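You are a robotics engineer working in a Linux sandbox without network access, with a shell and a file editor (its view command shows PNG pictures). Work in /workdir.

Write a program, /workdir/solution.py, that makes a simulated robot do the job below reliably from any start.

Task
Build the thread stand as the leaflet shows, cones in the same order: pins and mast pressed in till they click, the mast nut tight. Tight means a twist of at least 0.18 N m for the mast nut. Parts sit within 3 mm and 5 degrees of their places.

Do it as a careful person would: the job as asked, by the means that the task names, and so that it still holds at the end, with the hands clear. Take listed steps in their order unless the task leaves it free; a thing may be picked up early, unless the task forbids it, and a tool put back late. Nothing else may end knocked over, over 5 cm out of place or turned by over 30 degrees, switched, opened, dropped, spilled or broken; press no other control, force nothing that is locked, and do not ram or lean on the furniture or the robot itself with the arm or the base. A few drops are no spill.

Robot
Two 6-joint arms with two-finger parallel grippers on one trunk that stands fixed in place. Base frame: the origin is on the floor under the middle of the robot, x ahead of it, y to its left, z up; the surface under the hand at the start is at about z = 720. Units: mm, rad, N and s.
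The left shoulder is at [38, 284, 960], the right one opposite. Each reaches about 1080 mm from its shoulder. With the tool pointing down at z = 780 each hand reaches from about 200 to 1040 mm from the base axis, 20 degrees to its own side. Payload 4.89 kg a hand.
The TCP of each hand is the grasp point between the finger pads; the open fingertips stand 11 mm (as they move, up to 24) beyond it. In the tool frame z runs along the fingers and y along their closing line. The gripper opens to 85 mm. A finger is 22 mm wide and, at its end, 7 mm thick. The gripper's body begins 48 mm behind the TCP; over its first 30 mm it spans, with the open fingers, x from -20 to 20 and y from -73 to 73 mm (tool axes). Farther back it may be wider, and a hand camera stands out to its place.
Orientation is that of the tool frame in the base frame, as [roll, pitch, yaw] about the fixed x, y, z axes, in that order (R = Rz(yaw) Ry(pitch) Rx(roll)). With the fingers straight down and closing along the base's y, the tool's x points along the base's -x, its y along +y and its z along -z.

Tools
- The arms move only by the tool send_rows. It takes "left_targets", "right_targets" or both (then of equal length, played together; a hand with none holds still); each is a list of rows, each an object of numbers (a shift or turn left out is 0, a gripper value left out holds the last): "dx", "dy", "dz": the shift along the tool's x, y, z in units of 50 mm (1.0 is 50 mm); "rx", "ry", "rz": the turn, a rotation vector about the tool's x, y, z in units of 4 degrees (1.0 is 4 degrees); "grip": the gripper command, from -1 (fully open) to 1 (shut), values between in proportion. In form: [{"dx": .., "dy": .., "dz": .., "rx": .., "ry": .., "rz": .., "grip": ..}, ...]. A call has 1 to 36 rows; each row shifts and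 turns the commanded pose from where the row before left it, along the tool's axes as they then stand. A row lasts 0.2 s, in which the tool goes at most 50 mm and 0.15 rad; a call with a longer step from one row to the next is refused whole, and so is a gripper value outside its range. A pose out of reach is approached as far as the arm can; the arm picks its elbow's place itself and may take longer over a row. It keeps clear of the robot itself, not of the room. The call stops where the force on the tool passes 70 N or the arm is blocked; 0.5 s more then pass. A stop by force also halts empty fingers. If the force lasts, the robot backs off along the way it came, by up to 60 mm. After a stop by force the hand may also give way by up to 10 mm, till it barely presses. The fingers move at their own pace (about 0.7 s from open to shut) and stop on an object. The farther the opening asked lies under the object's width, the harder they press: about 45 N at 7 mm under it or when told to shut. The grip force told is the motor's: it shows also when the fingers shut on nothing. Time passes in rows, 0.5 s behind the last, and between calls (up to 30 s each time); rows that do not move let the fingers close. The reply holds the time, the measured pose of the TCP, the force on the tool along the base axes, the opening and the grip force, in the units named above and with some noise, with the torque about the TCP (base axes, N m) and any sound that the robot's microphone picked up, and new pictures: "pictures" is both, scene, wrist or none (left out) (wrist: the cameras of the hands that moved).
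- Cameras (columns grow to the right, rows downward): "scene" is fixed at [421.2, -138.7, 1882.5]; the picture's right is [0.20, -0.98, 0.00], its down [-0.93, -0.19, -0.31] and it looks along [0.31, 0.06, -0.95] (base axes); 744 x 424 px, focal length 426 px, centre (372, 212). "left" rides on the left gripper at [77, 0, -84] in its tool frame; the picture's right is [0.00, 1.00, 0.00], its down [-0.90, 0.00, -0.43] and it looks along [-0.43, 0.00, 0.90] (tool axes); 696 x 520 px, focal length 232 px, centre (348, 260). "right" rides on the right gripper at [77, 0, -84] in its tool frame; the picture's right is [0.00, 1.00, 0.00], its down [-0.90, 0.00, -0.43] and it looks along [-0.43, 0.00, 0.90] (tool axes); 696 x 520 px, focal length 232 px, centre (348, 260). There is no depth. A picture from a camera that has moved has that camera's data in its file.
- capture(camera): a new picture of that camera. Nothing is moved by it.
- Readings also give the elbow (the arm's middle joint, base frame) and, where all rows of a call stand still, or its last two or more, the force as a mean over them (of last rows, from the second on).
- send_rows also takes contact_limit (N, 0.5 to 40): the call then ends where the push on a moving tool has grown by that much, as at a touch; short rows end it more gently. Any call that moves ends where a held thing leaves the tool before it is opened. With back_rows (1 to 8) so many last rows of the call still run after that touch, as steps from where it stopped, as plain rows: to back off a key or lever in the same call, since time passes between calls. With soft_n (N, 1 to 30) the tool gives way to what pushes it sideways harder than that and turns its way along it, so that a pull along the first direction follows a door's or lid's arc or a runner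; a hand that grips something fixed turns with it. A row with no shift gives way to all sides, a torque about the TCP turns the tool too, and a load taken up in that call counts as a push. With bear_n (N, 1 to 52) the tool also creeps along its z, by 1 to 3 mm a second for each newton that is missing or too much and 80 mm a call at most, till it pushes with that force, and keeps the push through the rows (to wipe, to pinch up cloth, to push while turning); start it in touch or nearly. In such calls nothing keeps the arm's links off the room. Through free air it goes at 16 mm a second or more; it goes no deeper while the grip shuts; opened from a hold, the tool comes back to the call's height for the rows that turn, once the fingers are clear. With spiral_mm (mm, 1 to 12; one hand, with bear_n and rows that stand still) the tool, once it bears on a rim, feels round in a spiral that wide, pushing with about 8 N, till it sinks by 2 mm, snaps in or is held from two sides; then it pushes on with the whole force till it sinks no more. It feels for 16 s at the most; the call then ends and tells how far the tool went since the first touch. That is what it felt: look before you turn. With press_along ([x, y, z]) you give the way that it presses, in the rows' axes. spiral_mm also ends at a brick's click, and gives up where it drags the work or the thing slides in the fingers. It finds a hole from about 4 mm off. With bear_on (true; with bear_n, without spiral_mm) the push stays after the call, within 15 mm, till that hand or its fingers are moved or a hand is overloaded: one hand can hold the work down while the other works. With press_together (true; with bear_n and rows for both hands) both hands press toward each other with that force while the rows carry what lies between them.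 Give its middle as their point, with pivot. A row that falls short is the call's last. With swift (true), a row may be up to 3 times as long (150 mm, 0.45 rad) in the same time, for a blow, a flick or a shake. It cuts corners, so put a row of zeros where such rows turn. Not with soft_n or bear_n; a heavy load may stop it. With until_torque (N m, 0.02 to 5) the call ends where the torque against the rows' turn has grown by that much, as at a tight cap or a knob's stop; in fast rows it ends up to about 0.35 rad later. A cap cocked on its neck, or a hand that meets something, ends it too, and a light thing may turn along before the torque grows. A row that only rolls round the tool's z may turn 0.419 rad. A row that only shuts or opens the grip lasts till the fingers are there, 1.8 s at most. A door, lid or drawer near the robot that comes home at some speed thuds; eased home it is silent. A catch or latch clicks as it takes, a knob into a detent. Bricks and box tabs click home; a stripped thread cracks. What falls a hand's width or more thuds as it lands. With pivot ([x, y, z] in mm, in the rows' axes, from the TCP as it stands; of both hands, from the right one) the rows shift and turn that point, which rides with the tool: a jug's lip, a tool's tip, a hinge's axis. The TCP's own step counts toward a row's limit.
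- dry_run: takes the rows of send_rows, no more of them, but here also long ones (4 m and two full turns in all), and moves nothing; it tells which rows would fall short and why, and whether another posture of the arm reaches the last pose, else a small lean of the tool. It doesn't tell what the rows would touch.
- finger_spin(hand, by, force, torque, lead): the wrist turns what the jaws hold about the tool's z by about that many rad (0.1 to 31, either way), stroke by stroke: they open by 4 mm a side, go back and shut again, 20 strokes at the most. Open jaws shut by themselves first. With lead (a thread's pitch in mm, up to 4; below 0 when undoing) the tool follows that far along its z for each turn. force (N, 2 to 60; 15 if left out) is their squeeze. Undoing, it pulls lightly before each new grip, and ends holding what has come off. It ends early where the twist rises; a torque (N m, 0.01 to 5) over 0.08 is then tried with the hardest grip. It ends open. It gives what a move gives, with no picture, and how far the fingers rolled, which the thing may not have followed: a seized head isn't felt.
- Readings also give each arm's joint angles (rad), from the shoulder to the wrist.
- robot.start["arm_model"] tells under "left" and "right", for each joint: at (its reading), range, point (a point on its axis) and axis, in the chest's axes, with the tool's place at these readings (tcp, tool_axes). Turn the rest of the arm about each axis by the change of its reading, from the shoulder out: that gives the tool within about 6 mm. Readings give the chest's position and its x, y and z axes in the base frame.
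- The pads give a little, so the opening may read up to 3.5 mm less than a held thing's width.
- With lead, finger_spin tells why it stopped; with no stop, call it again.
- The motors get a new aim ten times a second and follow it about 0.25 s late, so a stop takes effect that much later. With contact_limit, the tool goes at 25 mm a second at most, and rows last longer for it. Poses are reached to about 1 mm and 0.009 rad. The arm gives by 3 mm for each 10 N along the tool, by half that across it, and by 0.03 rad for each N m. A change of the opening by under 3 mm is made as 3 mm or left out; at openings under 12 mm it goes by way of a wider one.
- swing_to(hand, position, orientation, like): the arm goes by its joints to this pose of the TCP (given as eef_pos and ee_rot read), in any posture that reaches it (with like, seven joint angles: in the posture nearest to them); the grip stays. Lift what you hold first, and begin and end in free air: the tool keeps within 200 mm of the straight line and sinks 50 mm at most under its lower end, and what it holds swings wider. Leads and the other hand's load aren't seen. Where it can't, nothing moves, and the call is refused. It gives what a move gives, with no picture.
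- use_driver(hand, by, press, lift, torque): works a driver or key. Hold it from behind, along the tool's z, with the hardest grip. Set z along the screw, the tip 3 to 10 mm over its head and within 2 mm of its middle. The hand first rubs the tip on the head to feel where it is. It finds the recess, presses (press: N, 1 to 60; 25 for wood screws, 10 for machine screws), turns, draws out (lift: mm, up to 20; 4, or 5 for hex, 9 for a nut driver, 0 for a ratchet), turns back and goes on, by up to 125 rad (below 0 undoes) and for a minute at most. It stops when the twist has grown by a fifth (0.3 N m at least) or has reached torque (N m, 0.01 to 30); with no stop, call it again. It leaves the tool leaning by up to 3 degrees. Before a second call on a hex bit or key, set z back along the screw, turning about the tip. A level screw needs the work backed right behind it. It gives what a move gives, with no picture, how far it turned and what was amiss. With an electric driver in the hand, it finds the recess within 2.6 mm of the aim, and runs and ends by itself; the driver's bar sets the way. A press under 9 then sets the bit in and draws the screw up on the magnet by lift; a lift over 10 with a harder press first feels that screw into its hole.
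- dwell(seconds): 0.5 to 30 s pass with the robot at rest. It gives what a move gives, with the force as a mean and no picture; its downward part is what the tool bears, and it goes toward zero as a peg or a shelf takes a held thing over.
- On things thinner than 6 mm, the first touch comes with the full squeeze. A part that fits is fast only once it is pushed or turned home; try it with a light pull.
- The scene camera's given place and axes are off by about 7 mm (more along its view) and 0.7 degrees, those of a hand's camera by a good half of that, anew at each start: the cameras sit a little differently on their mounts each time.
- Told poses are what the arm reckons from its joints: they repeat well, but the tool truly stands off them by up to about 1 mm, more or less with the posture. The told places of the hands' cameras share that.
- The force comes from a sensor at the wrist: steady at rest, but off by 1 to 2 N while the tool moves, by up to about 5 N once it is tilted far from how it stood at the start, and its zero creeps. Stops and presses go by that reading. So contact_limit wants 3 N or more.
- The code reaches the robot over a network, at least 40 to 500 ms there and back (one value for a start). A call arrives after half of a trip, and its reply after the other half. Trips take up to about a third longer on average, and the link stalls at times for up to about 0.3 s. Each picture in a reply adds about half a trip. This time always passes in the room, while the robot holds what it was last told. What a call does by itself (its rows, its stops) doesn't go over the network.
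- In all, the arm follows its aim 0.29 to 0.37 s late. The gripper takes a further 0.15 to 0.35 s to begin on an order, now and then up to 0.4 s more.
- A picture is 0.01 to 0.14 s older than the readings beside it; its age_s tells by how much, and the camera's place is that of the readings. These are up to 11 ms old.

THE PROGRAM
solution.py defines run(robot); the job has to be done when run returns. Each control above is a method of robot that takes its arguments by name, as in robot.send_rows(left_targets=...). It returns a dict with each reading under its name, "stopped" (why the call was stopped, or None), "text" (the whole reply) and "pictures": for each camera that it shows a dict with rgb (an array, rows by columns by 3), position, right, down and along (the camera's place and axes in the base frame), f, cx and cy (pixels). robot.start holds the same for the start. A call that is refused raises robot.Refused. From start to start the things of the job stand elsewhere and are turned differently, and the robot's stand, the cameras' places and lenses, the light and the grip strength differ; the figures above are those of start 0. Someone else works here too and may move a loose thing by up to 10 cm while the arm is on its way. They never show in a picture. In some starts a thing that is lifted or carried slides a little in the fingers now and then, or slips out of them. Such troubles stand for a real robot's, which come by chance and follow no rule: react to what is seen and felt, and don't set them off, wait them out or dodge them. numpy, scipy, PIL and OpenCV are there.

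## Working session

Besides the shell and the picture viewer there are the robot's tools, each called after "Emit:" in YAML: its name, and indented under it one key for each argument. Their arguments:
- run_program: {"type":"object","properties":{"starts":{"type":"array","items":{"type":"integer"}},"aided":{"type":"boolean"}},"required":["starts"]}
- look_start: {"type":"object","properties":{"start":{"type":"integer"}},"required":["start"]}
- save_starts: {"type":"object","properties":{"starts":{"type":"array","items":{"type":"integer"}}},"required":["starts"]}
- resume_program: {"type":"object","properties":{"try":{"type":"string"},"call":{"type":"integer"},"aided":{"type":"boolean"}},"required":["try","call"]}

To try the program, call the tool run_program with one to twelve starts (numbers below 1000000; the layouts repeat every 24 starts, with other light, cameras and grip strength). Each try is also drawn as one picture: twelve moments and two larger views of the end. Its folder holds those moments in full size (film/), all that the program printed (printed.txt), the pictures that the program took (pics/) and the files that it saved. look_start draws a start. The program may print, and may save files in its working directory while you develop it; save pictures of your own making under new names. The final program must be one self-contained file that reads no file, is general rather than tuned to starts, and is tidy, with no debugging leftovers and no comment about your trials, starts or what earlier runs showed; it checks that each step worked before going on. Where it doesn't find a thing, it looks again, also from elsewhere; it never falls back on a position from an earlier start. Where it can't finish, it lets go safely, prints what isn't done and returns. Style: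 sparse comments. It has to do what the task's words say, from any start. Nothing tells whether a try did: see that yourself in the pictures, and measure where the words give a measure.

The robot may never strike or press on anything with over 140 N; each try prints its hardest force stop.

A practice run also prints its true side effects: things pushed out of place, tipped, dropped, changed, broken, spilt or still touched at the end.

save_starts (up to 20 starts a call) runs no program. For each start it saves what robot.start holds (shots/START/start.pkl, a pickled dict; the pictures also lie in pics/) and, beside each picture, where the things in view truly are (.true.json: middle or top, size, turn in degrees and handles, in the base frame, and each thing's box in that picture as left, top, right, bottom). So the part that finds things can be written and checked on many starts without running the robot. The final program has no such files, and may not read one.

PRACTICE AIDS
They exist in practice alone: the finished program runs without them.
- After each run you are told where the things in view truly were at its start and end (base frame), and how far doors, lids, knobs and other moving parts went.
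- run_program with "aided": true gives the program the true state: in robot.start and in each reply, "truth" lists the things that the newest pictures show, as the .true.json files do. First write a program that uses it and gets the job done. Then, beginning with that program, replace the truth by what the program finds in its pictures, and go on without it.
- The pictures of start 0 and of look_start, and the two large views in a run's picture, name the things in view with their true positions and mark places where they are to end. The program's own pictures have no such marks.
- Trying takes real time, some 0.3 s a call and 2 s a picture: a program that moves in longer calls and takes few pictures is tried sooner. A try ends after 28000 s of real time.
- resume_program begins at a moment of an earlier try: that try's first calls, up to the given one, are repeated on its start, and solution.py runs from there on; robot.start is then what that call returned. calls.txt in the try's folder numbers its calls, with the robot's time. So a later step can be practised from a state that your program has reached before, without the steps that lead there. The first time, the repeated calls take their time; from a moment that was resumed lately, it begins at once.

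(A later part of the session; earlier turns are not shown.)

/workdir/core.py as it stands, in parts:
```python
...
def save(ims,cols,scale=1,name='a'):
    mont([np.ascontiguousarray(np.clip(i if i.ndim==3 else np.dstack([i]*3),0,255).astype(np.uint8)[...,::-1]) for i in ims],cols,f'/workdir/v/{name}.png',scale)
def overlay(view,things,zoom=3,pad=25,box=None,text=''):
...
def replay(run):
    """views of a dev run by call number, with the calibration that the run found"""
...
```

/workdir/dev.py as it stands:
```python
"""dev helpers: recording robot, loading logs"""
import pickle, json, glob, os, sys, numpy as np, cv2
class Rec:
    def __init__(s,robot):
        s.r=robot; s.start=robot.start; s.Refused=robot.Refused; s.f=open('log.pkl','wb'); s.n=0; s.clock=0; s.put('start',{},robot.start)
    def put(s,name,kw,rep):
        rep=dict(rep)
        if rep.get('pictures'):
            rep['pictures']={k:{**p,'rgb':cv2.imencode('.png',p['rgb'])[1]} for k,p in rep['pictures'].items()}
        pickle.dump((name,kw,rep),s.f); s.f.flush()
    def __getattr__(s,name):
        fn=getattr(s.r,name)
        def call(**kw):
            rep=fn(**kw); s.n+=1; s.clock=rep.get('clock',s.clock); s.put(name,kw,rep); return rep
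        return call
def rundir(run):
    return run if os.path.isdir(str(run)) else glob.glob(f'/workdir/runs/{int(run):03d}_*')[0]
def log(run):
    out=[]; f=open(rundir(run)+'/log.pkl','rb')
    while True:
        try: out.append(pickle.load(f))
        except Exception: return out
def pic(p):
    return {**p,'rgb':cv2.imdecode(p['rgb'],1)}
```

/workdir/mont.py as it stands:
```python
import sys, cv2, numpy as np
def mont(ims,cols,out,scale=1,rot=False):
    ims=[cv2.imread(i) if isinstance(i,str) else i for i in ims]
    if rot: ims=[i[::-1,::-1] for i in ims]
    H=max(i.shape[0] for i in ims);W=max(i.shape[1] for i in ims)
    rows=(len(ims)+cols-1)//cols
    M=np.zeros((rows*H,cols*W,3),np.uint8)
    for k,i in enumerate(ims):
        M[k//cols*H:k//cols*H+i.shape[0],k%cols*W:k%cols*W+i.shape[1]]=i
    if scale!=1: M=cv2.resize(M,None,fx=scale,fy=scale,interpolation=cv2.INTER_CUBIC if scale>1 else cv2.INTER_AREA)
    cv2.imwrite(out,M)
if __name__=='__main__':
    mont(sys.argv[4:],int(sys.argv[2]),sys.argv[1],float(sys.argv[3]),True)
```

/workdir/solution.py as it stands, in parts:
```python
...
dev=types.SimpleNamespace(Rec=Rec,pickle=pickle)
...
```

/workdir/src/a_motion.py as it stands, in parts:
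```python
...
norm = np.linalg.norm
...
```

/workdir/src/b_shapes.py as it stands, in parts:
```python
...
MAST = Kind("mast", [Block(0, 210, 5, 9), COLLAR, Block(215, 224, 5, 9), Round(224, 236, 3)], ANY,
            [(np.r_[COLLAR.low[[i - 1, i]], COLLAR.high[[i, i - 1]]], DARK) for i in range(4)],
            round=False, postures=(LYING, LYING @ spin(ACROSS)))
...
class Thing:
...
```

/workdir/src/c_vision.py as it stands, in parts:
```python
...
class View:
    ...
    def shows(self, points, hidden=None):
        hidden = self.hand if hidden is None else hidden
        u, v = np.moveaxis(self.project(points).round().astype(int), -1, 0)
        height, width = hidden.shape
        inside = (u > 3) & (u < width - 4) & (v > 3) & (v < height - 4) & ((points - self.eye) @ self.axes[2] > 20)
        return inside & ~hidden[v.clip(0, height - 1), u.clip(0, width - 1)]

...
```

Emit:
run_program:
  starts: [132,133,134,135,136,137,138,139,140,141,142,143]

```text
start 132: the program ran to its end; ended at 1521 s after 771 calls; force stops 0; side effects: none; picture: runs/025_start132/film.png
truly, at the start (base frame, mm): felt pad middle [600.0, -401.0, 741.0], turned -13.0 degrees; cone holder middle [506.0, -100.0, 740.0], turned 71.0 degrees; brown thread cone middle [936.0, 352.0, 778.0], turned 39.0 degrees; felt pad middle [579.0, -489.0, 741.0], turned -13.0 degrees; cone holder middle [552.0, 288.0, 740.0], turned 103.0 degrees; blue thread cone middle [924.0, 50.0, 778.0], turned -127.0 degrees; felt pad middle [684.0, -421.0, 741.0], turned -13.0 degrees; cone holder middle [862.0, -104.0, 740.0], turned -13.0 degrees; yellow thread cone middle [738.0, 97.0, 778.0], turned 177.0 degrees; felt pad middle [663.0, -509.0, 741.0], turned -13.0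 degrees; cone holder middle [702.0, 383.0, 740.0], turned -49.0 degrees; white thread cone middle [862.0, 198.0, 778.0], turned -6.0 degrees; thread guide middle [595.0, -53.0, 743.0], turned -97.0 degrees; spool pin middle [839.0, -343.0, 771.0], turned -5.0 degrees; spool pin middle [835.0, -388.0, 771.0], turned -5.0 degrees; spool pin middle [831.0, -433.0, 771.0], turned -5.0 degrees
truly, at the end (base frame, mm): felt pad middle [697.0, -185.0, 741.0], turned 40.0 degrees; brown thread cone middle [697.0, 4.0, 803.0], turned -60.0 degrees; felt pad middle [698.0, -75.0, 741.0], turned 34.0 degrees; blue thread cone middle [697.0, -75.0, 803.0], turned -178.0 degrees; felt pad middle [697.0, -266.0, 741.0], turned 0.0 degrees; yellow thread cone middle [698.0, -185.0, 803.0], turned 160.0 degrees; felt pad middle [697.0, 5.0, 741.0], turned 30.0 degrees; white thread cone middle [697.0, -265.0, 803.0], turned -38.0 degrees; thread guide middle [697.0, -130.0, 958.0], turned -90.0 degrees; mast middle [697.0, -130.0, 857.0], turned -90.0 degrees; mast nut middle [697.0, -130.0, 971.0], turned -133.0 degrees; pad board middle [632.0, -455.0, 731.0], turned -103.0 degrees

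start 133: the program ran to its end; ended at 1043 s after 524 calls; force stops 0; side effects: none; picture: runs/025_start133/film.png
truly, at the start (base frame, mm): felt pad middle [753.0, -421.0, 741.0], turned -3.0 degrees; cone holder middle [912.0, 242.0, 740.0], turned 101.0 degrees; brown thread cone middle [951.0, 159.0, 778.0], turned -119.0 degrees; felt pad middle [749.0, -511.0, 741.0], turned -3.0 degrees; cone holder middle [790.0, 164.0, 740.0], turned 93.0 degrees; blue thread cone middle [1070.0, -42.0, 778.0], turned 51.0 degrees; felt pad middle [839.0, -425.0, 741.0], turned -3.0 degrees; cone holder middle [932.0, -173.0, 740.0], turned -59.0 degrees; yellow thread cone middle [980.0, 356.0, 778.0], turned -126.0 degrees; felt pad middle [835.0, -515.0, 741.0], turned -3.0 degrees; cone holder middle [867.0, 324.0, 740.0], turned -134.0 degrees; white thread cone middle [945.0, 23.0, 778.0], turned 60.0 degrees; thread guide middle [690.0, -56.0, 743.0], turned -90.0 degrees; spool pin middle [943.0, -329.0, 771.0], turned -1.0 degrees; spool pin middle [942.0, -374.0, 771.0], turned -1.0 degrees; spool pin middle [941.0, -419.0, 771.0], turned -1.0 degrees
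truly, at the end (base frame, mm): felt pad middle [797.0, -265.0, 741.0], turned 12.0 degrees; brown thread cone middle [798.0, 3.0, 803.0], turned 144.0 degrees; felt pad middle [797.0, 4.0, 741.0], turned 33.0 degrees; blue thread cone middle [796.0, -76.0, 803.0], turned 55.0 degrees; felt pad middle [797.0, -185.0, 741.0], turned 34.0 degrees; cone holder middle [798.0, -265.0, 765.0], turned -54.0 degrees; yellow thread cone middle [798.0, -184.0, 803.0], turned -174.0 degrees; felt pad middle [797.0, -75.0, 741.0], turned -32.0 degrees; cone holder middle [797.0, -76.0, 765.0], turned 150.0 degrees; white thread cone middle [797.0, -263.0, 803.0], turned 33.0 degrees; thread guide middle [797.0, -130.0, 958.0], turned -90.0 degrees; spool pin middle [797.0, -75.0, 771.0], turned 67.0 degrees; spool pin middle [797.0, -265.0, 771.0], turned 59.0 degrees; mast middle [797.0, -130.0, 857.0], turned -90.0 degrees; mast nut middle [797.0, -130.0, 971.0], turned -166.0 degrees

start 134: the program ran to its end; ended at 901 s after 453 calls; force stops 0; side effects: none; picture: runs/025_start134/film.png
truly, at the start (base frame, mm): felt pad middle [768.0, -228.0, 741.0], turned -7.0 degrees; cone holder middle [1049.0, 130.0, 740.0], turned 23.0 degrees; brown thread cone middle [921.0, 273.0, 778.0], turned 99.0 degrees; felt pad middle [757.0, -317.0, 741.0], turned -7.0 degrees; cone holder middle [562.0, 260.0, 740.0], turned -128.0 degrees; blue thread cone middle [798.0, 275.0, 778.0], turned 179.0 degrees; felt pad middle [854.0, -238.0, 741.0], turned -7.0 degrees; cone holder middle [1040.0, 43.0, 740.0], turned -111.0 degrees; yellow thread cone middle [788.0, 381.0, 778.0], turned -34.0 degrees; felt pad middle [842.0, -328.0, 741.0],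 turned -7.0 degrees; cone holder middle [994.0, 343.0, 740.0], turned -4.0 degrees; white thread cone middle [668.0, 240.0, 778.0], turned -56.0 degrees; thread guide middle [653.0, 5.0, 743.0], turned -74.0 degrees; spool pin middle [938.0, -197.0, 771.0], turned 1.0 degrees; spool pin middle [939.0, -242.0, 771.0], turned 1.0 degrees; spool pin middle [940.0, -287.0, 771.0], turned 1.0 degrees
truly, at the end (base frame, mm): felt pad middle [798.0, -35.0, 741.0], turned 40.0 degrees; brown thread cone middle [797.0, 154.0, 803.0], turned 89.0 degrees; felt pad middle [797.0, -115.0, 741.0], turned 6.0 degrees; blue thread cone middle [798.0, 75.0, 803.0], turned 165.0 degrees; felt pad middle [798.0, 155.0, 741.0], turned 29.0 degrees; yellow thread cone middle [798.0, -34.0, 803.0], turned -63.0 degrees; felt pad middle [797.0, 75.0, 741.0], turned 44.0 degrees; white thread cone middle [798.0, -116.0, 803.0], turned -81.0 degrees; thread guide middle [797.0, 20.0, 958.0], turned -90.0 degrees; mast middle [797.0, 20.0, 857.0], turned -90.0 degrees; mast nut middle [797.0, 20.0, 971.0], turned 90.0 degrees

start 135: the program crashed; ended at 1325 s after 645 calls; force stops 1, the hardest at 283 N; side effects: none; picture: runs/025_start135/film.png
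truly, at the start (base frame, mm): felt pad middle [718.0, -285.0, 741.0], turned 8.0 degrees; cone holder middle [873.0, 482.0, 740.0], turned 52.0 degrees; brown thread cone middle [613.0, 280.0, 778.0], turned 49.0 degrees; felt pad middle [730.0, -374.0, 741.0], turned 8.0 degrees; cone holder middle [666.0, 177.0, 740.0], turned 18.0 degrees; blue thread cone middle [749.0, 236.0, 778.0], turned -30.0 degrees; felt pad middle [803.0, -274.0, 741.0], turned 8.0 degrees; cone holder middle [633.0, -118.0, 740.0], turned 174.0 degrees; yellow thread cone middle [848.0, 311.0, 778.0], turned -71.0 degrees; felt pad middle [815.0, -363.0, 741.0], turned 8.0 degrees; cone holder middle [1031.0, 92.0, 740.0], turned -56.0 degrees; white thread cone middle [943.0, 337.0, 778.0], turned -78.0 degrees; thread guide middle [710.0, -52.0, 743.0], turned -87.0 degrees; spool pin middle [913.0, -284.0, 771.0], turned 1.0 degrees; spool pin middle [914.0, -329.0, 771.0], turned 1.0 degrees; spool pin middle [915.0, -374.0, 771.0], turned 1.0 degrees
truly, at the end (base frame, mm): felt pad middle [797.0, 26.0, 741.0], turned 52.0 degrees; brown thread cone middle [798.0, 105.0, 803.0], turned 40.0 degrees; felt pad middle [797.0, -165.0, 741.0], turned 22.0 degrees; blue thread cone middle [798.0, 25.0, 803.0], turned -43.0 degrees; felt pad middle [797.0, 105.0, 741.0], turned 34.0 degrees; yellow thread cone middle [795.0, -86.0, 803.0], turned -98.0 degrees; felt pad middle [796.0, -85.0, 741.0], turned 66.0 degrees; white thread cone middle [797.0, -164.0, 803.0], turned -111.0 degrees; thread guide middle [710.0, -52.0, 743.0], turned -87.0 degrees; mast middle [942.0, -65.0, 847.0], turned -159.0 degrees; mast nut middle [802.0, -568.0, 728.0], turned 119.0 degrees; leaflet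 middle [1092.0, -353.0, 853.0], turned -92.0 degrees; pad board middle [767.0, -324.0, 731.0], turned -82.0 degrees
frozen runpy>", line 88, in _run_code
  File "solution.py", line 1975, in run
    trouble = job.build()
  File "solution.py", line 1951, in build
    self.step()
    ~~~~~~~~~^^
  File "solution.py", line 1940, in step
    self.review()
    ~~~~~~~~~~~^^
  File "solution.py", line 1593, in review
    bench, views = self.bench, self.survey()
                               ~~~~~~~~~~~^^
  File "solution.py", line 1509, in survey
    return [view for arm in self.arms for view in self.sweep(arm, stations)]
                                                  ~~~~~~~~~~^^^^^^^^^^^^^^^
  File "solution.py", line 1506, in sweep
    return [self.look_from(arm, self.station(arm, pose)) for pose in stations]
            ~~~~~~~~~~~~~~^^^^^^^^^^^^^^^^^^^^^^^^^^^^^^
  File "solution.py", line 1394, in look_from
    self.go(arm, q)
    ~~~~~~~^^^^^^^^
  File "solution.py", line 1385, in go
    self.move(arm, *self.travel(arm, goal, width))
                    ~~~~~~~~~~~^^^^^^^^^^^^^^^^^^
  File "solution.py", line 1377, in travel
    self.park(*[other for other in self.arms if other is not arm])
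    ~~~~~~~~~^^^^^^^^^^^^^^^^^^^^^^^^^^^^^^^^^^^^^^^^^^^^^^^^^^^^^
  File "solution.py", line 1366, in park
    self.cross(arm, across + down, gap)
    ~~~~~~~~~~^^^^^^^^^^^^^^^^^^^^^^^^^
  File "solution.py", line 1371, in cross
    if gap < -8 or self.move(arm, *corners, **options, **({"contact_limit": 8} if gap < 0 else {})):
                   ~~~~~~~~~^^^^^^^^^^^^^^^^^^^^^^^^^^^^^^^^^^^^^^^^^^^^^^^^^^^^^^^^^^^^^^^^^^^^^^^
  File "solution.py", line 1346, in move
    stopped = arm.follow(*corners, **options)
  File "solution.py", line 169, in follow
    if self.send(self.rows(poses[start:start + 36]), **options):
       ~~~~~~~~~^^^^^^^^^^^^^^^^^^^^^^^^^^^^^^^^^^^^^^^^^^^^^^^
  File "solution.py", line 159, in send
    reply = self.read(self.robot.send_rows(**{f"{self.side}_targets": rows}, **options))
                      ~~~~~~~~~~~~~~~~~~~~^^^^^^^^^^^^^^^^^^^^^^^^^^^^^^^^^^^^^^^^^^^^^
  File "solution.py", line 1994, in call
    rep=fn(**kw); s.n+=1; s.clock=rep.get('clock',s.clock); s.put(name,kw,rep); return rep
    return self._answer()
           ~~~~~~~~~~~~^^
Refused: row 1 steps farther than a row can; nothing moved

start 136: the program ran to its end; ended at 1130 s after 554 calls; force stops 0; side effects: none; picture: runs/025_start136/film.png
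truly, at the start (base frame, mm): felt pad middle [726.0, -324.0, 741.0], turned -3.0 degrees; cone holder middle [615.0, 166.0, 740.0], turned -111.0 degrees; brown thread cone middle [979.0, 471.0, 778.0], turned 98.0 degrees; felt pad middle [721.0, -414.0, 741.0], turned -3.0 degrees; cone holder middle [689.0, 228.0, 740.0], turned 154.0 degrees; blue thread cone middle [620.0, 327.0, 778.0], turned 89.0 degrees; felt pad middle [812.0, -329.0, 741.0], turned -3.0 degrees; cone holder middle [893.0, 50.0, 740.0], turned 104.0 degrees; yellow thread cone middle [1074.0, 274.0, 778.0], turned 113.0 degrees; felt pad middle [807.0, -418.0, 741.0], turned -3.0 degrees; cone holder middle [980.0, -59.0, 740.0], turned 144.0 degrees; white thread cone middle [865.0, 289.0, 778.0], turned -90.0 degrees; thread guide middle [667.0, -27.0, 743.0], turned -65.0 degrees; spool pin middle [925.0, -291.0, 771.0], turned 0.0 degrees; spool pin middle [925.0, -336.0, 771.0], turned 0.0 degrees; spool pin middle [925.0, -381.0, 771.0], turned 0.0 degrees
truly, at the end (base frame, mm): felt pad middle [797.0, 55.0, 741.0], turned 23.0 degrees; brown thread cone middle [797.0, 55.0, 803.0], turned 80.0 degrees; felt pad middle [797.0, -215.0, 741.0], turned 14.0 degrees; blue thread cone middle [797.0, -25.0, 803.0], turned 67.0 degrees; felt pad middle [796.0, -134.0, 741.0], turned 48.0 degrees; yellow thread cone middle [797.0, -134.0, 803.0], turned 84.0 degrees; felt pad middle [797.0, -25.0, 741.0], turned 63.0 degrees; white thread cone middle [796.0, -215.0, 803.0], turned -58.0 degrees; thread guide middle [797.0, -80.0, 958.0], turned 90.0 degrees; mast middle [797.0, -80.0, 857.0], turned -90.0 degrees; mast nut middle [797.0, -80.0, 971.0], turned -79.0 degrees

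start 137: the program ran to its end; ended at 1230 s after 610 calls; force stops 0; side effects: none; picture: runs/025_start137/film.png
truly, at the start (base frame, mm): felt pad middle [719.0, -254.0, 741.0], turned -20.0 degrees; cone holder middle [904.0, 265.0, 740.0], turned -84.0 degrees; brown thread cone middle [903.0, 156.0, 778.0], turned 15.0 degrees; felt pad middle [688.0, -338.0, 741.0], turned -20.0 degrees; cone holder middle [774.0, 288.0, 740.0], turned -158.0 degrees; blue thread cone middle [958.0, -29.0, 778.0], turned 107.0 degrees; felt pad middle [799.0, -283.0, 741.0], turned -20.0 degrees; cone holder middle [1009.0, 304.0, 740.0], turned 7.0 degrees; yellow thread cone middle [616.0, 324.0, 778.0], turned -25.0 degrees; felt pad middle [768.0, -368.0, 741.0], turned -20.0 degrees; cone holder middle [565.0, 222.0, 740.0], turned 59.0 degrees; white thread cone middle [892.0, 347.0, 778.0], turned 139.0 degrees; thread guide middle [647.0, 0.0, 743.0], turned -95.0 degrees; spool pin middle [917.0, -226.0, 771.0], turned 2.0 degrees; spool pin middle [918.0, -271.0, 771.0], turned 2.0 degrees; spool pin middle [920.0, -316.0, 771.0], turned 2.0 degrees
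truly, at the end (base frame, mm): felt pad middle [797.0, -35.0, 741.0], turned 31.0 degrees; brown thread cone middle [798.0, 156.0, 803.0], turned -61.0 degrees; felt pad middle [797.0, -114.0, 741.0], turned -5.0 degrees; blue thread cone middle [798.0, 74.0, 803.0], turned 117.0 degrees; felt pad middle [798.0, 155.0, 741.0], turned 22.0 degrees; yellow thread cone middle [797.0, -35.0, 803.0], turned -47.0 degrees; felt pad middle [797.0, 75.0, 741.0], turned 32.0 degrees; white thread cone middle [797.0, -114.0, 803.0], turned 96.0 degrees; thread guide middle [797.0, 20.0, 958.0], turned -90.0 degrees; mast middle [797.0, 20.0, 857.0], turned -90.0 degrees; mast nut middle [797.0, 20.0, 971.0], turned 24.0 degrees

start 138: the program ran to its end; ended at 1081 s after 543 calls; force stops 0; side effects: none; picture: runs/025_start138/film.png
truly, at the start (base frame, mm): felt pad middle [722.0, -161.0, 741.0], turned 0.0 degrees; cone holder middle [632.0, -27.0, 740.0], turned 70.0 degrees; brown thread cone middle [1009.0, 168.0, 778.0], turned 84.0 degrees; felt pad middle [722.0, -251.0, 741.0], turned 0.0 degrees; cone holder middle [746.0, 317.0, 740.0], turned -109.0 degrees; blue thread cone middle [912.0, 529.0, 778.0], turned -176.0 degrees; felt pad middle [808.0, -161.0, 741.0], turned 0.0 degrees; cone holder middle [947.0, 43.0, 740.0], turned -85.0 degrees; yellow thread cone middle [1064.0, 429.0, 778.0], turned 125.0 degrees; felt pad middle [808.0, -251.0, 741.0], turned 0.0 degrees; cone holder middle [976.0, 319.0, 740.0], turned 140.0 degrees; white thread cone middle [573.0, 334.0, 778.0], turned 53.0 degrees; thread guide middle [707.0, 55.0, 743.0], turned -91.0 degrees; spool pin middle [936.0, -172.0, 771.0], turned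 1.0 degrees; spool pin middle [937.0, -217.0, 771.0], turned 1.0 degrees; spool pin middle [938.0, -262.0, 771.0], turned 1.0 degrees
truly, at the end (base frame, mm): felt pad middle [797.0, 204.0, 741.0], turned 25.0 degrees; brown thread cone middle [796.0, 204.0, 803.0], turned 83.0 degrees; felt pad middle [798.0, -65.0, 741.0], turned 10.0 degrees; blue thread cone middle [797.0, 124.0, 803.0], turned 155.0 degrees; felt pad middle [798.0, 125.0, 741.0], turned 40.0 degrees; yellow thread cone middle [797.0, 15.0, 803.0], turned 108.0 degrees; felt pad middle [798.0, 15.0, 741.0], turned 42.0 degrees; white thread cone middle [797.0, -65.0, 803.0], turned 28.0 degrees; thread guide middle [797.0, 70.0, 958.0], turned -90.0 degrees; mast middle [797.0, 70.0, 857.0], turned -90.0 degrees; mast nut middle [797.0, 70.0, 971.0], turned -26.0 degrees

start 139: the program ran to its end; ended at 985 s after 472 calls; force stops 0; side effects: none; picture: runs/025_start139/film.png
truly, at the start (base frame, mm): felt pad middle [693.0, -345.0, 741.0], turned 13.0 degrees; cone holder middle [951.0, -76.0, 740.0], turned -96.0 degrees; brown thread cone middle [1067.0, 115.0, 778.0], turned -169.0 degrees; felt pad middle [713.0, -433.0, 741.0], turned 13.0 degrees; cone holder middle [776.0, 200.0, 740.0], turned -84.0 degrees; blue thread cone middle [649.0, 241.0, 778.0], turned -45.0 degrees; felt pad middle [777.0, -326.0, 741.0], turned 13.0 degrees; cone holder middle [932.0, 322.0, 740.0], turned 166.0 degrees; yellow thread cone middle [865.0, 94.0, 778.0], turned 102.0 degrees; felt pad middle [797.0, -414.0, 741.0], turned 13.0 degrees; cone holder middle [632.0, 352.0, 740.0], turned 105.0 degrees; white thread cone middle [970.0, 34.0, 778.0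], turned -175.0 degrees; thread guide middle [660.0, 29.0, 743.0], turned -92.0 degrees; spool pin middle [898.0, -192.0, 771.0], turned -1.0 degrees; spool pin middle [897.0, -237.0, 771.0], turned -1.0 degrees; spool pin middle [896.0, -282.0, 771.0], turned -1.0 degrees
truly, at the end (base frame, mm): felt pad middle [748.0, -215.0, 741.0], turned 20.0 degrees; brown thread cone middle [746.0, 56.0, 803.0], turned -168.0 degrees; felt pad middle [747.0, 55.0, 741.0], turned 43.0 degrees; blue thread cone middle [747.0, -24.0, 803.0], turned -61.0 degrees; felt pad middle [747.0, -25.0, 741.0], turned 69.0 degrees; yellow thread cone middle [747.0, -135.0, 803.0], turned 85.0 degrees; felt pad middle [748.0, -135.0, 741.0], turned 70.0 degrees; white thread cone middle [747.0, -215.0, 803.0], turned 165.0 degrees; thread guide middle [747.0, -80.0, 958.0], turned -90.0 degrees; mast middle [747.0, -80.0, 857.0], turned -90.0 degrees; mast nut middle [747.0, -80.0, 971.0], turned -24.0 degrees

start 140: the program ran to its end; ended at 1020 s after 471 calls; force stops 0; side effects: none; picture: runs/025_start140/film.png
truly, at the start (base frame, mm): felt pad middle [736.0, -227.0, 741.0], turned -4.0 degrees; cone holder middle [638.0, 329.0, 740.0], turned 66.0 degrees; brown thread cone middle [799.0, 329.0, 778.0], turned -146.0 degrees; felt pad middle [729.0, -317.0, 741.0], turned -4.0 degrees; cone holder middle [921.0, 433.0, 740.0], turned -41.0 degrees; blue thread cone middle [948.0, 525.0, 778.0], turned -160.0 degrees; felt pad middle [822.0, -234.0, 741.0], turned -4.0 degrees; cone holder middle [717.0, 254.0, 740.0], turned -166.0 degrees; yellow thread cone middle [1012.0, 254.0, 778.0], turned 50.0 degrees; felt pad middle [815.0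, -323.0, 741.0], turned -4.0 degrees; cone holder middle [796.0, 456.0, 740.0], turned -111.0 degrees; white thread cone middle [615.0, 237.0, 778.0], turned 60.0 degrees; thread guide middle [706.0, 56.0, 743.0], turned -86.0 degrees; spool pin middle [919.0, -223.0, 771.0], turned 1.0 degrees; spool pin middle [920.0, -268.0, 771.0], turned 1.0 degrees; spool pin middle [921.0, -312.0, 771.0], turned 1.0 degrees
truly, at the end (base frame, mm): felt pad middle [797.0, -35.0, 741.0], turned 42.0 degrees; brown thread cone middle [797.0, 155.0, 803.0], turned -159.0 degrees; felt pad middle [797.0, -115.0, 741.0], turned 10.0 degrees; blue thread cone middle [797.0, 75.0, 803.0], turned 168.0 degrees; felt pad middle [797.0, 155.0, 741.0], turned 31.0 degrees; yellow thread cone middle [796.0, -35.0, 803.0], turned 40.0 degrees; felt pad middle [798.0, 75.0, 741.0], turned 46.0 degrees; white thread cone middle [797.0, -115.0, 803.0], turned 32.0 degrees; thread guide middle [797.0, 20.0, 958.0], turned -90.0 degrees; mast middle [797.0, 20.0, 857.0], turned -90.0 degrees; mast nut middle [797.0, 20.0, 971.0], turned -67.0 degrees

start 141: the program ran to its end; ended at 1194 s after 593 calls; force stops 0; side effects: none; picture: runs/025_start141/film.png
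truly, at the start (base frame, mm): felt pad middle [694.0, -326.0, 741.0], turned 3.0 degrees; cone holder middle [863.0, 148.0, 740.0], turned 87.0 degrees; brown thread cone middle [994.0, 101.0, 778.0], turned 12.0 degrees; felt pad middle [699.0, -416.0, 741.0], turned 3.0 degrees; cone holder middle [806.0, 324.0, 740.0], turned 4.0 degrees; blue thread cone middle [959.0, 506.0, 778.0], turned -123.0 degrees; felt pad middle [780.0, -321.0, 741.0], turned 3.0 degrees; cone holder middle [781.0, 437.0, 740.0], turned -14.0 degrees; yellow thread cone middle [1055.0, 277.0, 778.0], turned -25.0 degrees; felt pad middle [785.0, -411.0, 741.0], turned 3.0 degrees; cone holder middle [573.0, 254.0, 740.0], turned 159.0 degrees; white thread cone middle [787.0, 246.0, 778.0], turned -72.0 degrees; thread guide middle [609.0, -12.0, 743.0], turned -77.0 degrees; spool pin middle [883.0, -182.0, 771.0], turned -3.0 degrees; spool pin middle [880.0, -227.0, 771.0], turned -3.0 degrees; spool pin middle [877.0, -272.0, 771.0], turned -3.0 degrees
truly, at the end (base frame, mm): felt pad middle [747.0, -165.0, 741.0], turned 17.0 degrees; brown thread cone middle [747.0, 105.0, 803.0], turned 6.0 degrees; felt pad middle [748.0, 105.0, 741.0], turned 28.0 degrees; blue thread cone middle [747.0, 26.0, 803.0], turned -158.0 degrees; felt pad middle [747.0, -84.0, 741.0], turned 59.0 degrees; yellow thread cone middle [748.0, -84.0, 803.0], turned 13.0 degrees; felt pad middle [747.0, 25.0, 741.0], turned 60.0 degrees; white thread cone middle [747.0, -164.0, 803.0], turned -98.0 degrees; thread guide middle [747.0, -30.0, 958.0], turned -91.0 degrees; mast middle [747.0, -30.0, 857.0], turned -90.0 degrees; mast nut middle [747.0, -30.0, 971.0], turned -173.0 degrees

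start 142: the program ran to its end; ended at 1096 s after 520 calls; force stops 0; side effects: none; picture: runs/025_start142/film.png
truly, at the start (base frame, mm): felt pad middle [655.0, -260.0, 741.0], turned 17.0 degrees; cone holder middle [835.0, 260.0, 740.0], turned -7.0 degrees; brown thread cone middle [999.0, 390.0, 778.0], turned -59.0 degrees; felt pad middle [682.0, -346.0, 741.0], turned 17.0 degrees; cone holder middle [673.0, 493.0, 740.0], turned -6.0 degrees; blue thread cone middle [969.0, 151.0, 778.0], turned 4.0 degrees; felt pad middle [737.0, -235.0, 741.0], turned 17.0 degrees; cone holder middle [834.0, 116.0, 740.0], turned -152.0 degrees; yellow thread cone middle [854.0, 356.0, 778.0], turned 170.0 degrees; felt pad middle [764.0, -321.0, 741.0], turned 17.0 degrees; cone holder middle [650.0, 203.0, 740.0], turned 67.0 degrees; white thread cone middle [870.0, 496.0, 778.0], turned -45.0 degrees; thread guide middle [624.0, -4.0, 743.0], turned -99.0 degrees; spool pin middle [885.0, -255.0, 771.0], turned 3.0 degrees; spool pin middle [887.0, -300.0, 771.0], turned 3.0 degrees; spool pin middle [890.0, -345.0, 771.0], turned 3.0 degrees
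truly, at the end (base frame, mm): felt pad middle [746.0, 75.0, 741.0], turned 63.0 degrees; brown thread cone middle [748.0, 155.0, 803.0], turned -78.0 degrees; felt pad middle [747.0, -115.0, 741.0], turned 34.0 degrees; blue thread cone middle [748.0, 75.0, 803.0], turned -6.0 degrees; felt pad middle [747.0, -36.0, 741.0], turned 68.0 degrees; yellow thread cone middle [749.0, -35.0, 803.0], turned 141.0 degrees; felt pad middle [747.0, 154.0, 741.0], turned 48.0 degrees; white thread cone middle [748.0, -117.0, 803.0], turned -88.0 degrees; thread guide middle [747.0, 20.0, 958.0], turned -90.0 degrees; mast middle [747.0, 20.0, 857.0], turned -89.0 degrees; mast nut middle [747.0, 20.0, 971.0], turned 130.0 degrees

start 143: the program ran to its end; ended at 1540 s after 667 calls; force stops 0; side effects: none; picture: runs/025_start143/film.png
truly, at the start (base frame, mm): felt pad middle [720.0, -326.0, 741.0], turned 6.0 degrees; cone holder middle [661.0, -47.0, 740.0], turned 17.0 degrees; brown thread cone middle [969.0, 274.0, 778.0], turned -102.0 degrees; felt pad middle [729.0, -416.0, 741.0], turned 6.0 degrees; cone holder middle [628.0, 328.0, 740.0], turned -50.0 degrees; blue thread cone middle [695.0, 231.0, 778.0], turned -72.0 degrees; felt pad middle [806.0, -318.0, 741.0], turned 6.0 degrees; cone holder middle [1041.0, 75.0, 740.0], turned -162.0 degrees; yellow thread cone middle [923.0, 439.0, 778.0], turned -111.0 degrees; felt pad middle [815.0, -407.0, 741.0], turned 6.0 degrees; cone holder middle [833.0, 209.0, 740.0], turned 155.0 degrees; white thread cone middle [853.0, 345.0, 778.0], turned -34.0 degrees; thread guide middle [757.0, 2.0, 743.0], turned -93.0 degrees; spool pin middle [980.0, -290.0, 771.0], turned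 -3.0 degrees; spool pin middle [977.0, -335.0, 771.0], turned -3.0 degrees; spool pin middle [975.0, -380.0, 771.0], turned -3.0 degrees
truly, at the end (base frame, mm): felt pad middle [829.0, -173.0, 741.0], turned 17.0 degrees; brown thread cone middle [832.0, 98.0, 803.0], turned 166.0 degrees; felt pad middle [830.0, -94.0, 741.0], turned 62.0 degrees; blue thread cone middle [832.0, 17.0, 803.0], turned -84.0 degrees; felt pad middle [832.0, 17.0, 741.0], turned 52.0 degrees; yellow thread cone middle [830.0, -93.0, 803.0], turned -146.0 degrees; felt pad middle [832.0, 96.0, 741.0], turned 49.0 degrees; white thread cone middle [828.0, -174.0, 803.0], turned -67.0 degrees; thread guide middle [831.0, -39.0, 958.0], turned -91.0 degrees; mast middle [831.0, -38.0, 857.0], turned -91.0 degrees; mast nut middle [831.0, -38.0, 971.0], turned 52.0 degrees
```

```bash
cd /workdir; cat t28.py; python t28.py 025 | cut -c1-200; tail -32 runs/025_start135/notes.txt | cut -c1-260
```

```text
import sys,glob,re
for d in sorted(glob.glob(f'/workdir/runs/{sys.argv[1]}*'),key=lambda d:int(d.split('start')[-1])):
    if len(sys.argv)>2 and d.split('start')[-1] not in sys.argv[2:]: continue
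    print('==',d.split('/')[-1]); last=None
    for l in open(d+'/notes.txt'):
        w=l.split(); k=w[2] if len(w)>2 else ''
        if k not in('INJECT','LOST','TROUBLE','recognised','aside','make','pruned','tight','drag','stop','shove') or 'slipped out' in l: continue
        if k=='LOST' and last=='INJECT' or k=='stop' and 'left the tool' in l: continue
        last=k; l=re.sub(r'\s+',' ',l.strip()); l=re.sub(r'(\d{2,})\.\d*',r'\1',l).replace('[ ','[').replace(' ]',']').replace('recognised','rec').replace('TROUBLE the','!!').replace(' False','')
        if k=='aside': l=l[:l.index(']')+12]
        print(' ',re.sub(r' t\d+','',l,count=1)[:110])
== 025_start132
  80 LOST pin [832 -433 770] 0.00 38 None
  129 rec pin [832 -434 771] [0.0, 0.0, 1.0] 0.65 2.09 True
  180 LOST pin [749 -120 768] 0.00 40 None
  229 rec pin [763 -132 725] [-0.36, 0.93, -0.0] 0.73 1.33
  341 !! fingers did not close on the pad
  389 rec pad [579 -490 741] [0.0, 0.0, 1.0] 0.62 1.26
  484 LOST holder [818 -121 762] 10 0.10 None
  534 rec holder [862 -105 739] [0.0, 0.0, 1.0] 0.77 2.36
  591 LOST brown cone [731 105 780] 16 0.10 None
  641 rec brown cone [723 144 777] [0.0, 0.0, 1.0] 0.88 2.09
== 025_start133
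  194 LOST pad [834 -384 782] 48 0.10 None
  243 rec pad [840 -407 738] [0.02, 0.48, 0.88] 0.56 2.51
  243 aside pad [527 40 720] 6.73 right
== 025_start134
== 025_start135
  235 !! fingers did not close on the holder
  283 rec holder [716 142 740] [0.0, 0.0, 1.0] 0.81 2.21
  460 LOST mast [918 -468 784] 4.40 0.00 None
  510 rec mast [821 -49 750] [0.03, 1.0, 0.0] 0.19 1.01
  519 rec mast [832 -17 748] [-0.03, -1.0, 0.02] 0.21 0.98
  529 rec mast [832 -19 754] [-0.0, -1.0, 0.0] 0.30 0.84
  563 rec mast [944 -310 731] [-0.01, 1.0, 0.02] 0.25 1.28
  573 rec mast [796 -15 749] [-0.02, 1.0, 0.02] 0.34 1.17
  584 rec mast [989 -219 731] [-0.03, -1.0, 0.02] 0.22 1.14
  584 shove mast inf None None None
  584 !! mast is out of reach
  631 rec mast [959 -456 754] [0.14, -0.96, -0.22] 0.19 0.77
  640 rec mast [802 -105 758] [0.04, -0.99, -0.13] 0.30 0.70
  644 stop stopped in row 16 (right hand): the force on the tool passed its limit at 283 N (the readi [907 -464 
  644 !! right arm was stopped: stopped in row 16 (right hand): the force on the tool passed its limit at 283 N 
== 025_start136
  370 !! fingers did not close on the white cone
  419 rec white cone [882 232 777] [0.0, 0.0, 1.0] 0.73 1.76
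== 025_start137
  229 !! right arm was stopped: stopped in row 1 (right hand): the held thing left the tool; the commanded pose 
  351 LOST brown cone [904 156 739] 16 0.00 None
  401 rec brown cone [904 157 776] [0.0, 0.0, 1.0] 0.92 2.05
  414 LOST brown cone [874 156 796] 16 0.10 None
  463 rec brown cone [907 157 776] [0.0, 0.0, 1.0] 0.85 2.09
== 025_start138
  68 aside nut [506 20 720] 0.01 right
  296 LOST holder [885 105 760] 11 0.10 None
  346 rec holder [896 134 740] [0.0, 0.0, 1.0] 0.85 2.13
== 025_start139
== 025_start140
  68 aside nut [577 0. 720] 1.16 right
== 025_start141
  221 !! right arm was stopped: stopped in row 1 (right hand): the held thing left the tool; the commanded pose 
  267 LOST holder [681 191 760] 10 0.10 None
  317 rec holder [702 237 740] [0.0, 0.0, 1.0] 0.82 2.31
  448 LOST yellow cone [858 49 760] 16 0.00 None
  497 rec yellow cone [893 90 778] [0.0, 0.0, 1.0] 0.88 2.26
== 025_start142
  267 !! fingers did not close on the holder
  316 rec holder [715 413 737] [0.01, -0.0, 1.0] 0.84 2.36
== 025_start143
  68 drag [-16 -12 0] 0.13
  121 aside guide [631 -130 719] 5.52 left 
  413 !! fingers did not close on the brown cone
  463 rec brown cone [1001 177 777] [0.0, 0.0, 1.0] 0.94 2.20
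  567 !! hand met something on its way to the guide
433 t740 locate white cone [1.  0.2 0. ] 0.00 0.96
435 t741 locate white cone [-0.1  0.5  0. ] 0.00 0.99
437 t745 reach white cone left [938.3 336.4 847.6   0.1   0.3] [-0.8 -0.7 -0.6] False [-1.  -0.4  1.1]
439 t748 grasp white cone 29.30 42.80 [-0.8  0.2  1.2]
442 t757 locate base [0.2 0.5 0. ] -0.16 0.96
446 t764 lower [-0.  -1.2 -0.3] [-0.1  0.9  1.8] False
449 t767 verify white cone [1.2 0.2 0. ] 0.00 0.94
449 t767 ==== mast 1.59 1.60 right [ 907.2 -470.9  901.     0.     0.8] [785.5 -30.2 913.5  -0.    0.8]
452 t776 locate rack [-0.7  0.2  0. ] 0.15 0.83
454 t779 locate rack [-0.3 -0.2  0. ] 0.37 0.76
456 t783 reach mast right [ 906.7 -470.9  901.     0.     0.8] [-0.4  1.  -0.6] False [-3.1 -0.5  0.8]
458 t786 grasp mast 18.10 42.80 [-3.4 -0.7  1.3]
459 t787 stop stopped in row 2 (right hand): the held thing left the tool; the commanded pose is now the [ 906.5 -469.8  959.4] [-3.3  0.   1.4]
460 t789 LOST mast [ 918.  -468.7  784.8] 4.40 0.00 None
461 t790 TROUBLE the mast slipped out of the fingers
501 t853 guesses mast [(array([829., -83., 750.]), 1.01), (array([828.,  24., 750.]), 0.98), (array([835.,  43., 754.]), 0.84), (array([836., 109., 744.]), 0.66), (array([ 918., -471.,  844.]), 0.64), (array([ 831., -231.,  746.]), 0.63)]
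510 t902 recognised mast [821.4 -49.2 750. ] [0.03, 1.0, 0.0] 0.19 1.01 False
519 t932 recognised mast [832.5 -17.7 748.9] [-0.03, -1.0, 0.02] 0.21 0.98 False
529 t975 recognised mast [832.1 -19.3 754. ] [-0.0, -1.0, 0.0] 0.30 0.84 False
554 t1034 guesses mast [(array([ 950., -387.,  731.]), 1.28), (array([789.,  31., 749.]), 1.17), (array([ 987., -264.,  731.]), 1.14), (array([ 987., -452.,  731.]), 1.13), (array([ 918., -471.,  844.]), 1.09), (array([763., -87., 749.]), 1.04)]
563 t1086 recognised mast [ 944.2 -310.8  731. ] [-0.01, 1.0, 0.02] 0.25 1.28 False
573 t1116 recognised mast [796.8 -15.9 749. ] [-0.02, 1.0, 0.02] 0.34 1.17 False
584 t1153 recognised mast [ 989.4 -219.9  731. ] [-0.03, -1.0, 0.02] 0.22 1.14 False
584 t1153 stock [('base', array([797., -30.])), ('nut', array([ 803., -568.])), ('guide', array([710., -52.])), ('mast', array([ 799., -134.]))] missing []
584 t1153 ==== mast inf inf None None None
584 t1153 shove mast inf None None None
584 t1153 TROUBLE the mast is out of reach
622 t1230 guesses mast [(array([ 958., -422.,  754.]), 0.77), (array([802., -86., 763.]), 0.7), (array([ 961., -453.,  731.]), 0.5), (array([ 915., -471.,  844.]), 0.49), (array([ 992., -524.,  731.]), 0.46), (array([797.,  26., 760.]), 0.41)]
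631 t1279 recognised mast [ 959.2 -456.8  754. ] [0.14, -0.96, -0.22] 0.19 0.77 False
640 t1304 recognised mast [ 802.9 -105.5  758.7] [0.04, -0.99, -0.13] 0.30 0.70 False
644 t1324 stop stopped in row 16 (right hand): the force on the tool passed its limit at 283 N (the readi [ 907.6 -464.7  841.3] [-2.5  0.2 -6.9]
644 t1324 TROUBLE the right arm was stopped: stopped in row 16 (right hand): the force on the tool passed its limit at 283 N (the readings are from after the stop); the commanded pose is now the measured one
```

View /workdir/runs/025_start135/film.png

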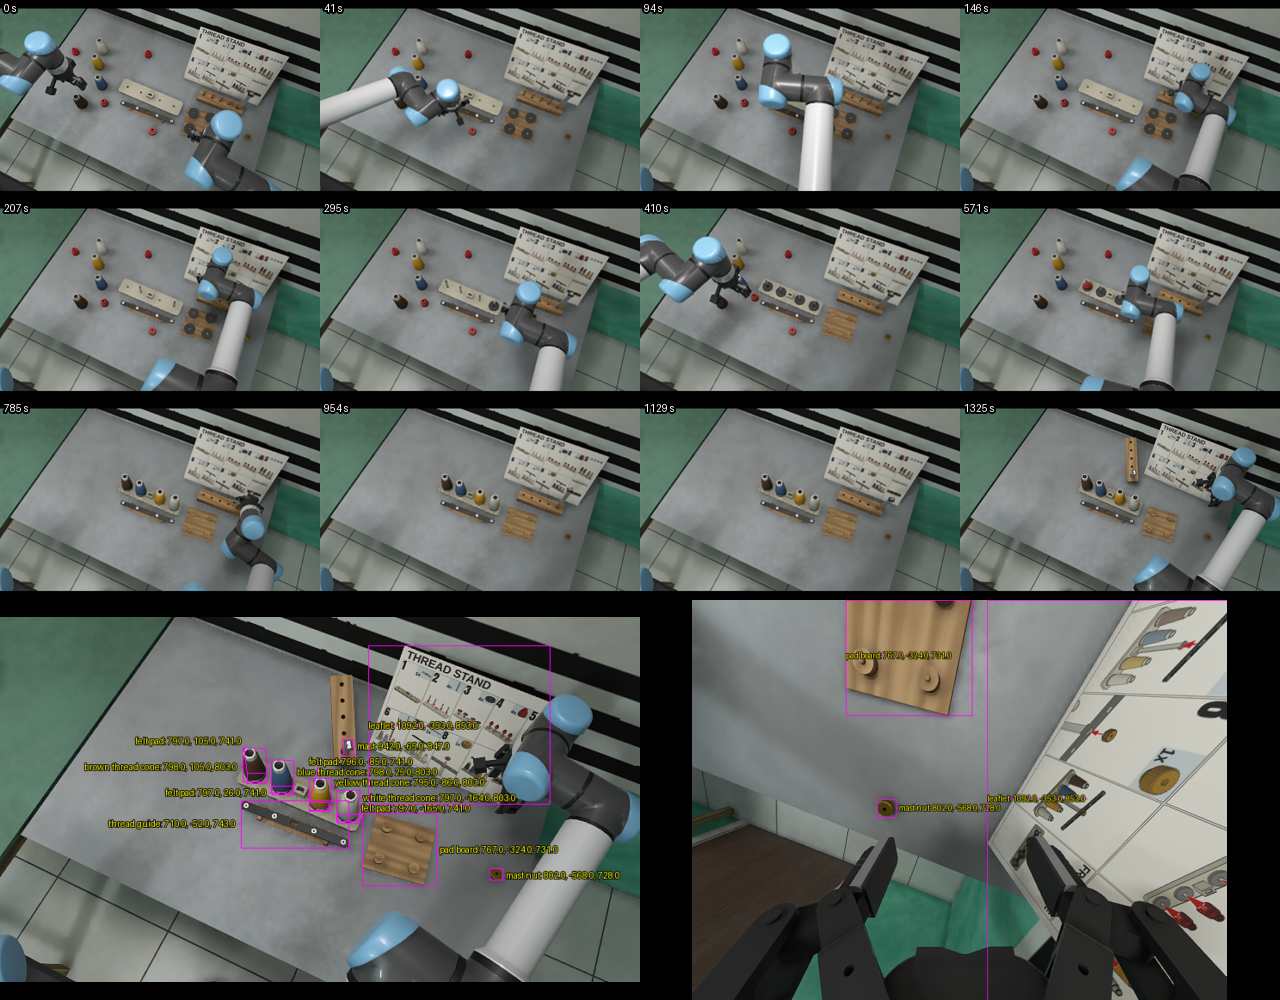

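```bash
cd /workdir; (OMP_NUM_THREADS=1 python rp.py 025_start135 old5 > rp1.log 2>&1 &); cat > t42.py <<'E'
from core import *
L,view,z=replay('025_start135')
ids=[i for i in range(462,555) if L[i][0]=='capture']
p=np.array([918,-471,z+6]); ims=[]; t=Thing(MAST,p)
vs=sorted([(i,view(i)) for i in ids],key=lambda v:norm(v[1].eye-t.middle)+1e3*(not v[1].shows(t.middle)))[:6]
for i,v in vs: ims.append(overlay(v,[t],400,pad=40,text=str(i)))
save(ims,3)
E
python t42.py; for a in "132 341" "137 229" "141 221" "143 567" "132 80"; do set -- $a; grep -B5 -m1 "^$2 .*\(TROUBLE\|LOST\)" runs/025_start$1/notes.txt | cut -c1-200; echo; done
```

```text
329 t568 ==== pad 1.12 4.34 right [ 580.7 -489.4  755.3   -0.3    0. ] [697.6 -75.1 759.3  -0.8   0. ]
331 t573 locate pad [-0.9 -0.1  0. ] 0.00 0.91
333 t575 locate pad [-0.2 -0.2  0. ] 0.00 0.81
335 t579 reach pad right [ 579.6 -489.7  755.3   -0.3    0. ] [-0.2 -0.4  0.8] False [-0.3  0.1  0.1]
339 t585 grasp pad 46.90 7.20 [-0.8  0.2  2.9]
341 t587 TROUBLE the fingers did not close on the pad

221 t351 locate pad [-1.  -0.4  0. ] 0.00 0.91
223 t353 locate pad [-0.4 -0.1  0. ] 0.00 0.76
225 t357 reach pad right [ 796.6 -282.1  756.1   -0.     0.2] [-0.8  0.3 -0.2] False [-1.   0.3  0.9]
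228 t361 grasp pad 48.70 3.90 [-0.9  0.8  1. ]
229 t362 stop stopped in row 1 (right hand): the held thing left the tool; the commanded pose is now the [ 795.6 -281.9  770.5] [-1.2  0.5 -0.3]
229 t362 TROUBLE the right arm was stopped: stopped in row 1 (right hand): the held thing left the tool; the commanded pose is now the measured one

213 t358 locate pad [-0.4  0.3  0. ] 0.00 0.92
215 t359 locate pad [ 0.2 -0.2  0. ] 0.00 0.85
217 t363 reach pad right [ 779.9 -321.1  755.6   -0.1    0. ] [-1.1  0.6 -0.4] False [ 0.2 -1.   0.8]
220 t368 grasp pad 49.70 3.70 [ 0.1 -0.4  0.5]
221 t368 stop stopped in row 1 (right hand): the held thing left the tool; the commanded pose is now the [ 779.4 -320.2  770.9] [ 0.2 -0.1 -0.5]
221 t368 TROUBLE the right arm was stopped: stopped in row 1 (right hand): the held thing left the tool; the commanded pose is now the measured one

558 t1162 push [832.  -38.2 999.4] [-0.9 -0.7  3.4] True
559 t1163 ==== guide 0.46 0.51 right [ 629.7 -128.4  746.8   -0.8    0.2] [831.1 -39.7 973.3   1.6   0.2]
562 t1169 locate guide [-0.1 -0.5  0. ] -0.85 1.00
564 t1172 locate guide [-0.2  0.   0. ] 0.06 1.00
566 t1178 reach guide right [ 629.5 -128.9  746.8   -0.8    0.2] [-4.5 -1.3  0.2] False [ 0.  -0.3 -0.1]
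567 t1179 TROUBLE the hand met something on its way to the guide

68 t116 ==== pin 1.05 0.00 right [ 832.1 -434.   798.8   -1.1    0. ] [ 698.3 -265.3  798.8    0.     0. ]
72 t140 locate rack [ 0.3 -0.   0. ] 0.14 0.99
74 t141 locate rack [-0.4  0.1  0. ] -0.12 0.97
76 t145 reach pin right [ 832.  -433.9  798.8   -1.1    0. ] [0.8 0.6 0.1] False [-0.1 -0.3  0.4]
78 t148 grasp pin 9.60 50.30 [-1.4 -0.5  0.5]
80 t150 LOST pin [ 832.9 -433.3  770. ] 0.00 38.10 None
```

View /workdir/v/a.png

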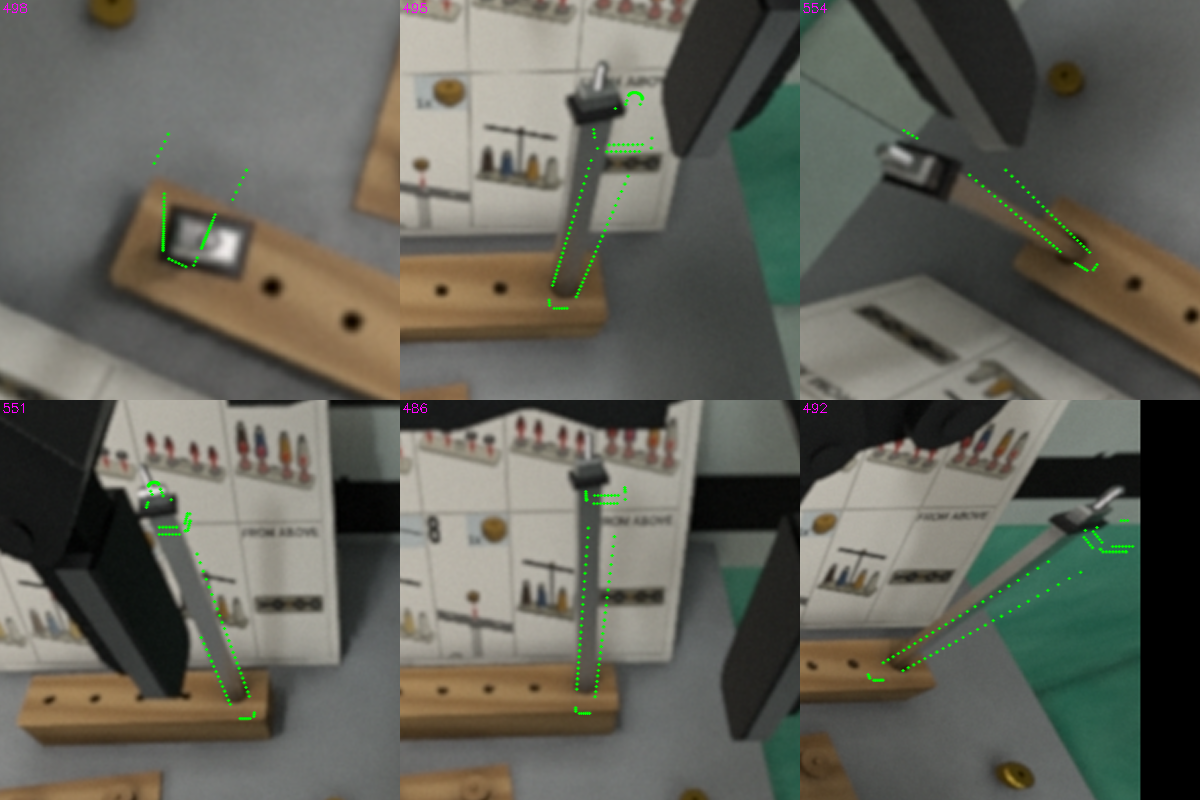

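```bash
cd /workdir; python - <<'E'
import dev,numpy as np,glob
L=dev.log('/workdir/runs/025_start135')
for i in (643,644,645): print(i,L[i][0],{k:(len(v) if isinstance(v,list) else v) for k,v in L[i][1].items()},L[i][2].get('right_eef_pos'),L[i][2].get('right_ee_rot'),L[i][2].get('right_joint angles'),L[i][2]['stopped'])
print([round(r['dz'],2) for r in L[644][1]['right_targets']])
L=dev.log('/workdir/runs/025_start143')
for i in (565,566,567): print(i,L[i][1],L[i][2]['text'][:700] if i==566 else L[i][2]['right_eef_pos'])
W=[]
for f in glob.glob('/workdir/runs/0[12][0459]*/notes.txt'):
    for l in open(f):
        if ' grasp pad' in l: w=l.split(); W.append((float(w[4]),float(w[5])))
W=np.array(W); print(len(W),np.percentile(W,[0,5,25,50,75,95,100],axis=0).round(1).T)
E
grep -h " reach " runs/025*/notes.txt | python -c "
import sys,re,numpy as np
M=[]
for l in sys.stdin:
    b=re.findall(r'\[([^\]]*)\]',l); M.append(np.linalg.norm(np.array(b[1].split(),float)))
print(len(M),np.percentile(M,[50,90,97,99,100]))"
```

```text
643 capture {'camera': 'right'} None None None None
644 send_rows {'right_targets': 17} [907.6, -464.7, 841.3] [-2.929, -0.135, 1.93] [-0.211, 1.339, 0.0, 0.129, 1.213, 1.574, 0.986] stopped in row 16 (right hand): the force on the tool passed its limit at 283 N (the readings are from after the stop); the commanded pose is now the measured one
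247 [0.81240384 1.48181631 1.81045733 2.27749205 4.68828327]Traceback (most recent call last):
  File "<stdin>", line 3, in <module>
IndexError: list index out of range
```

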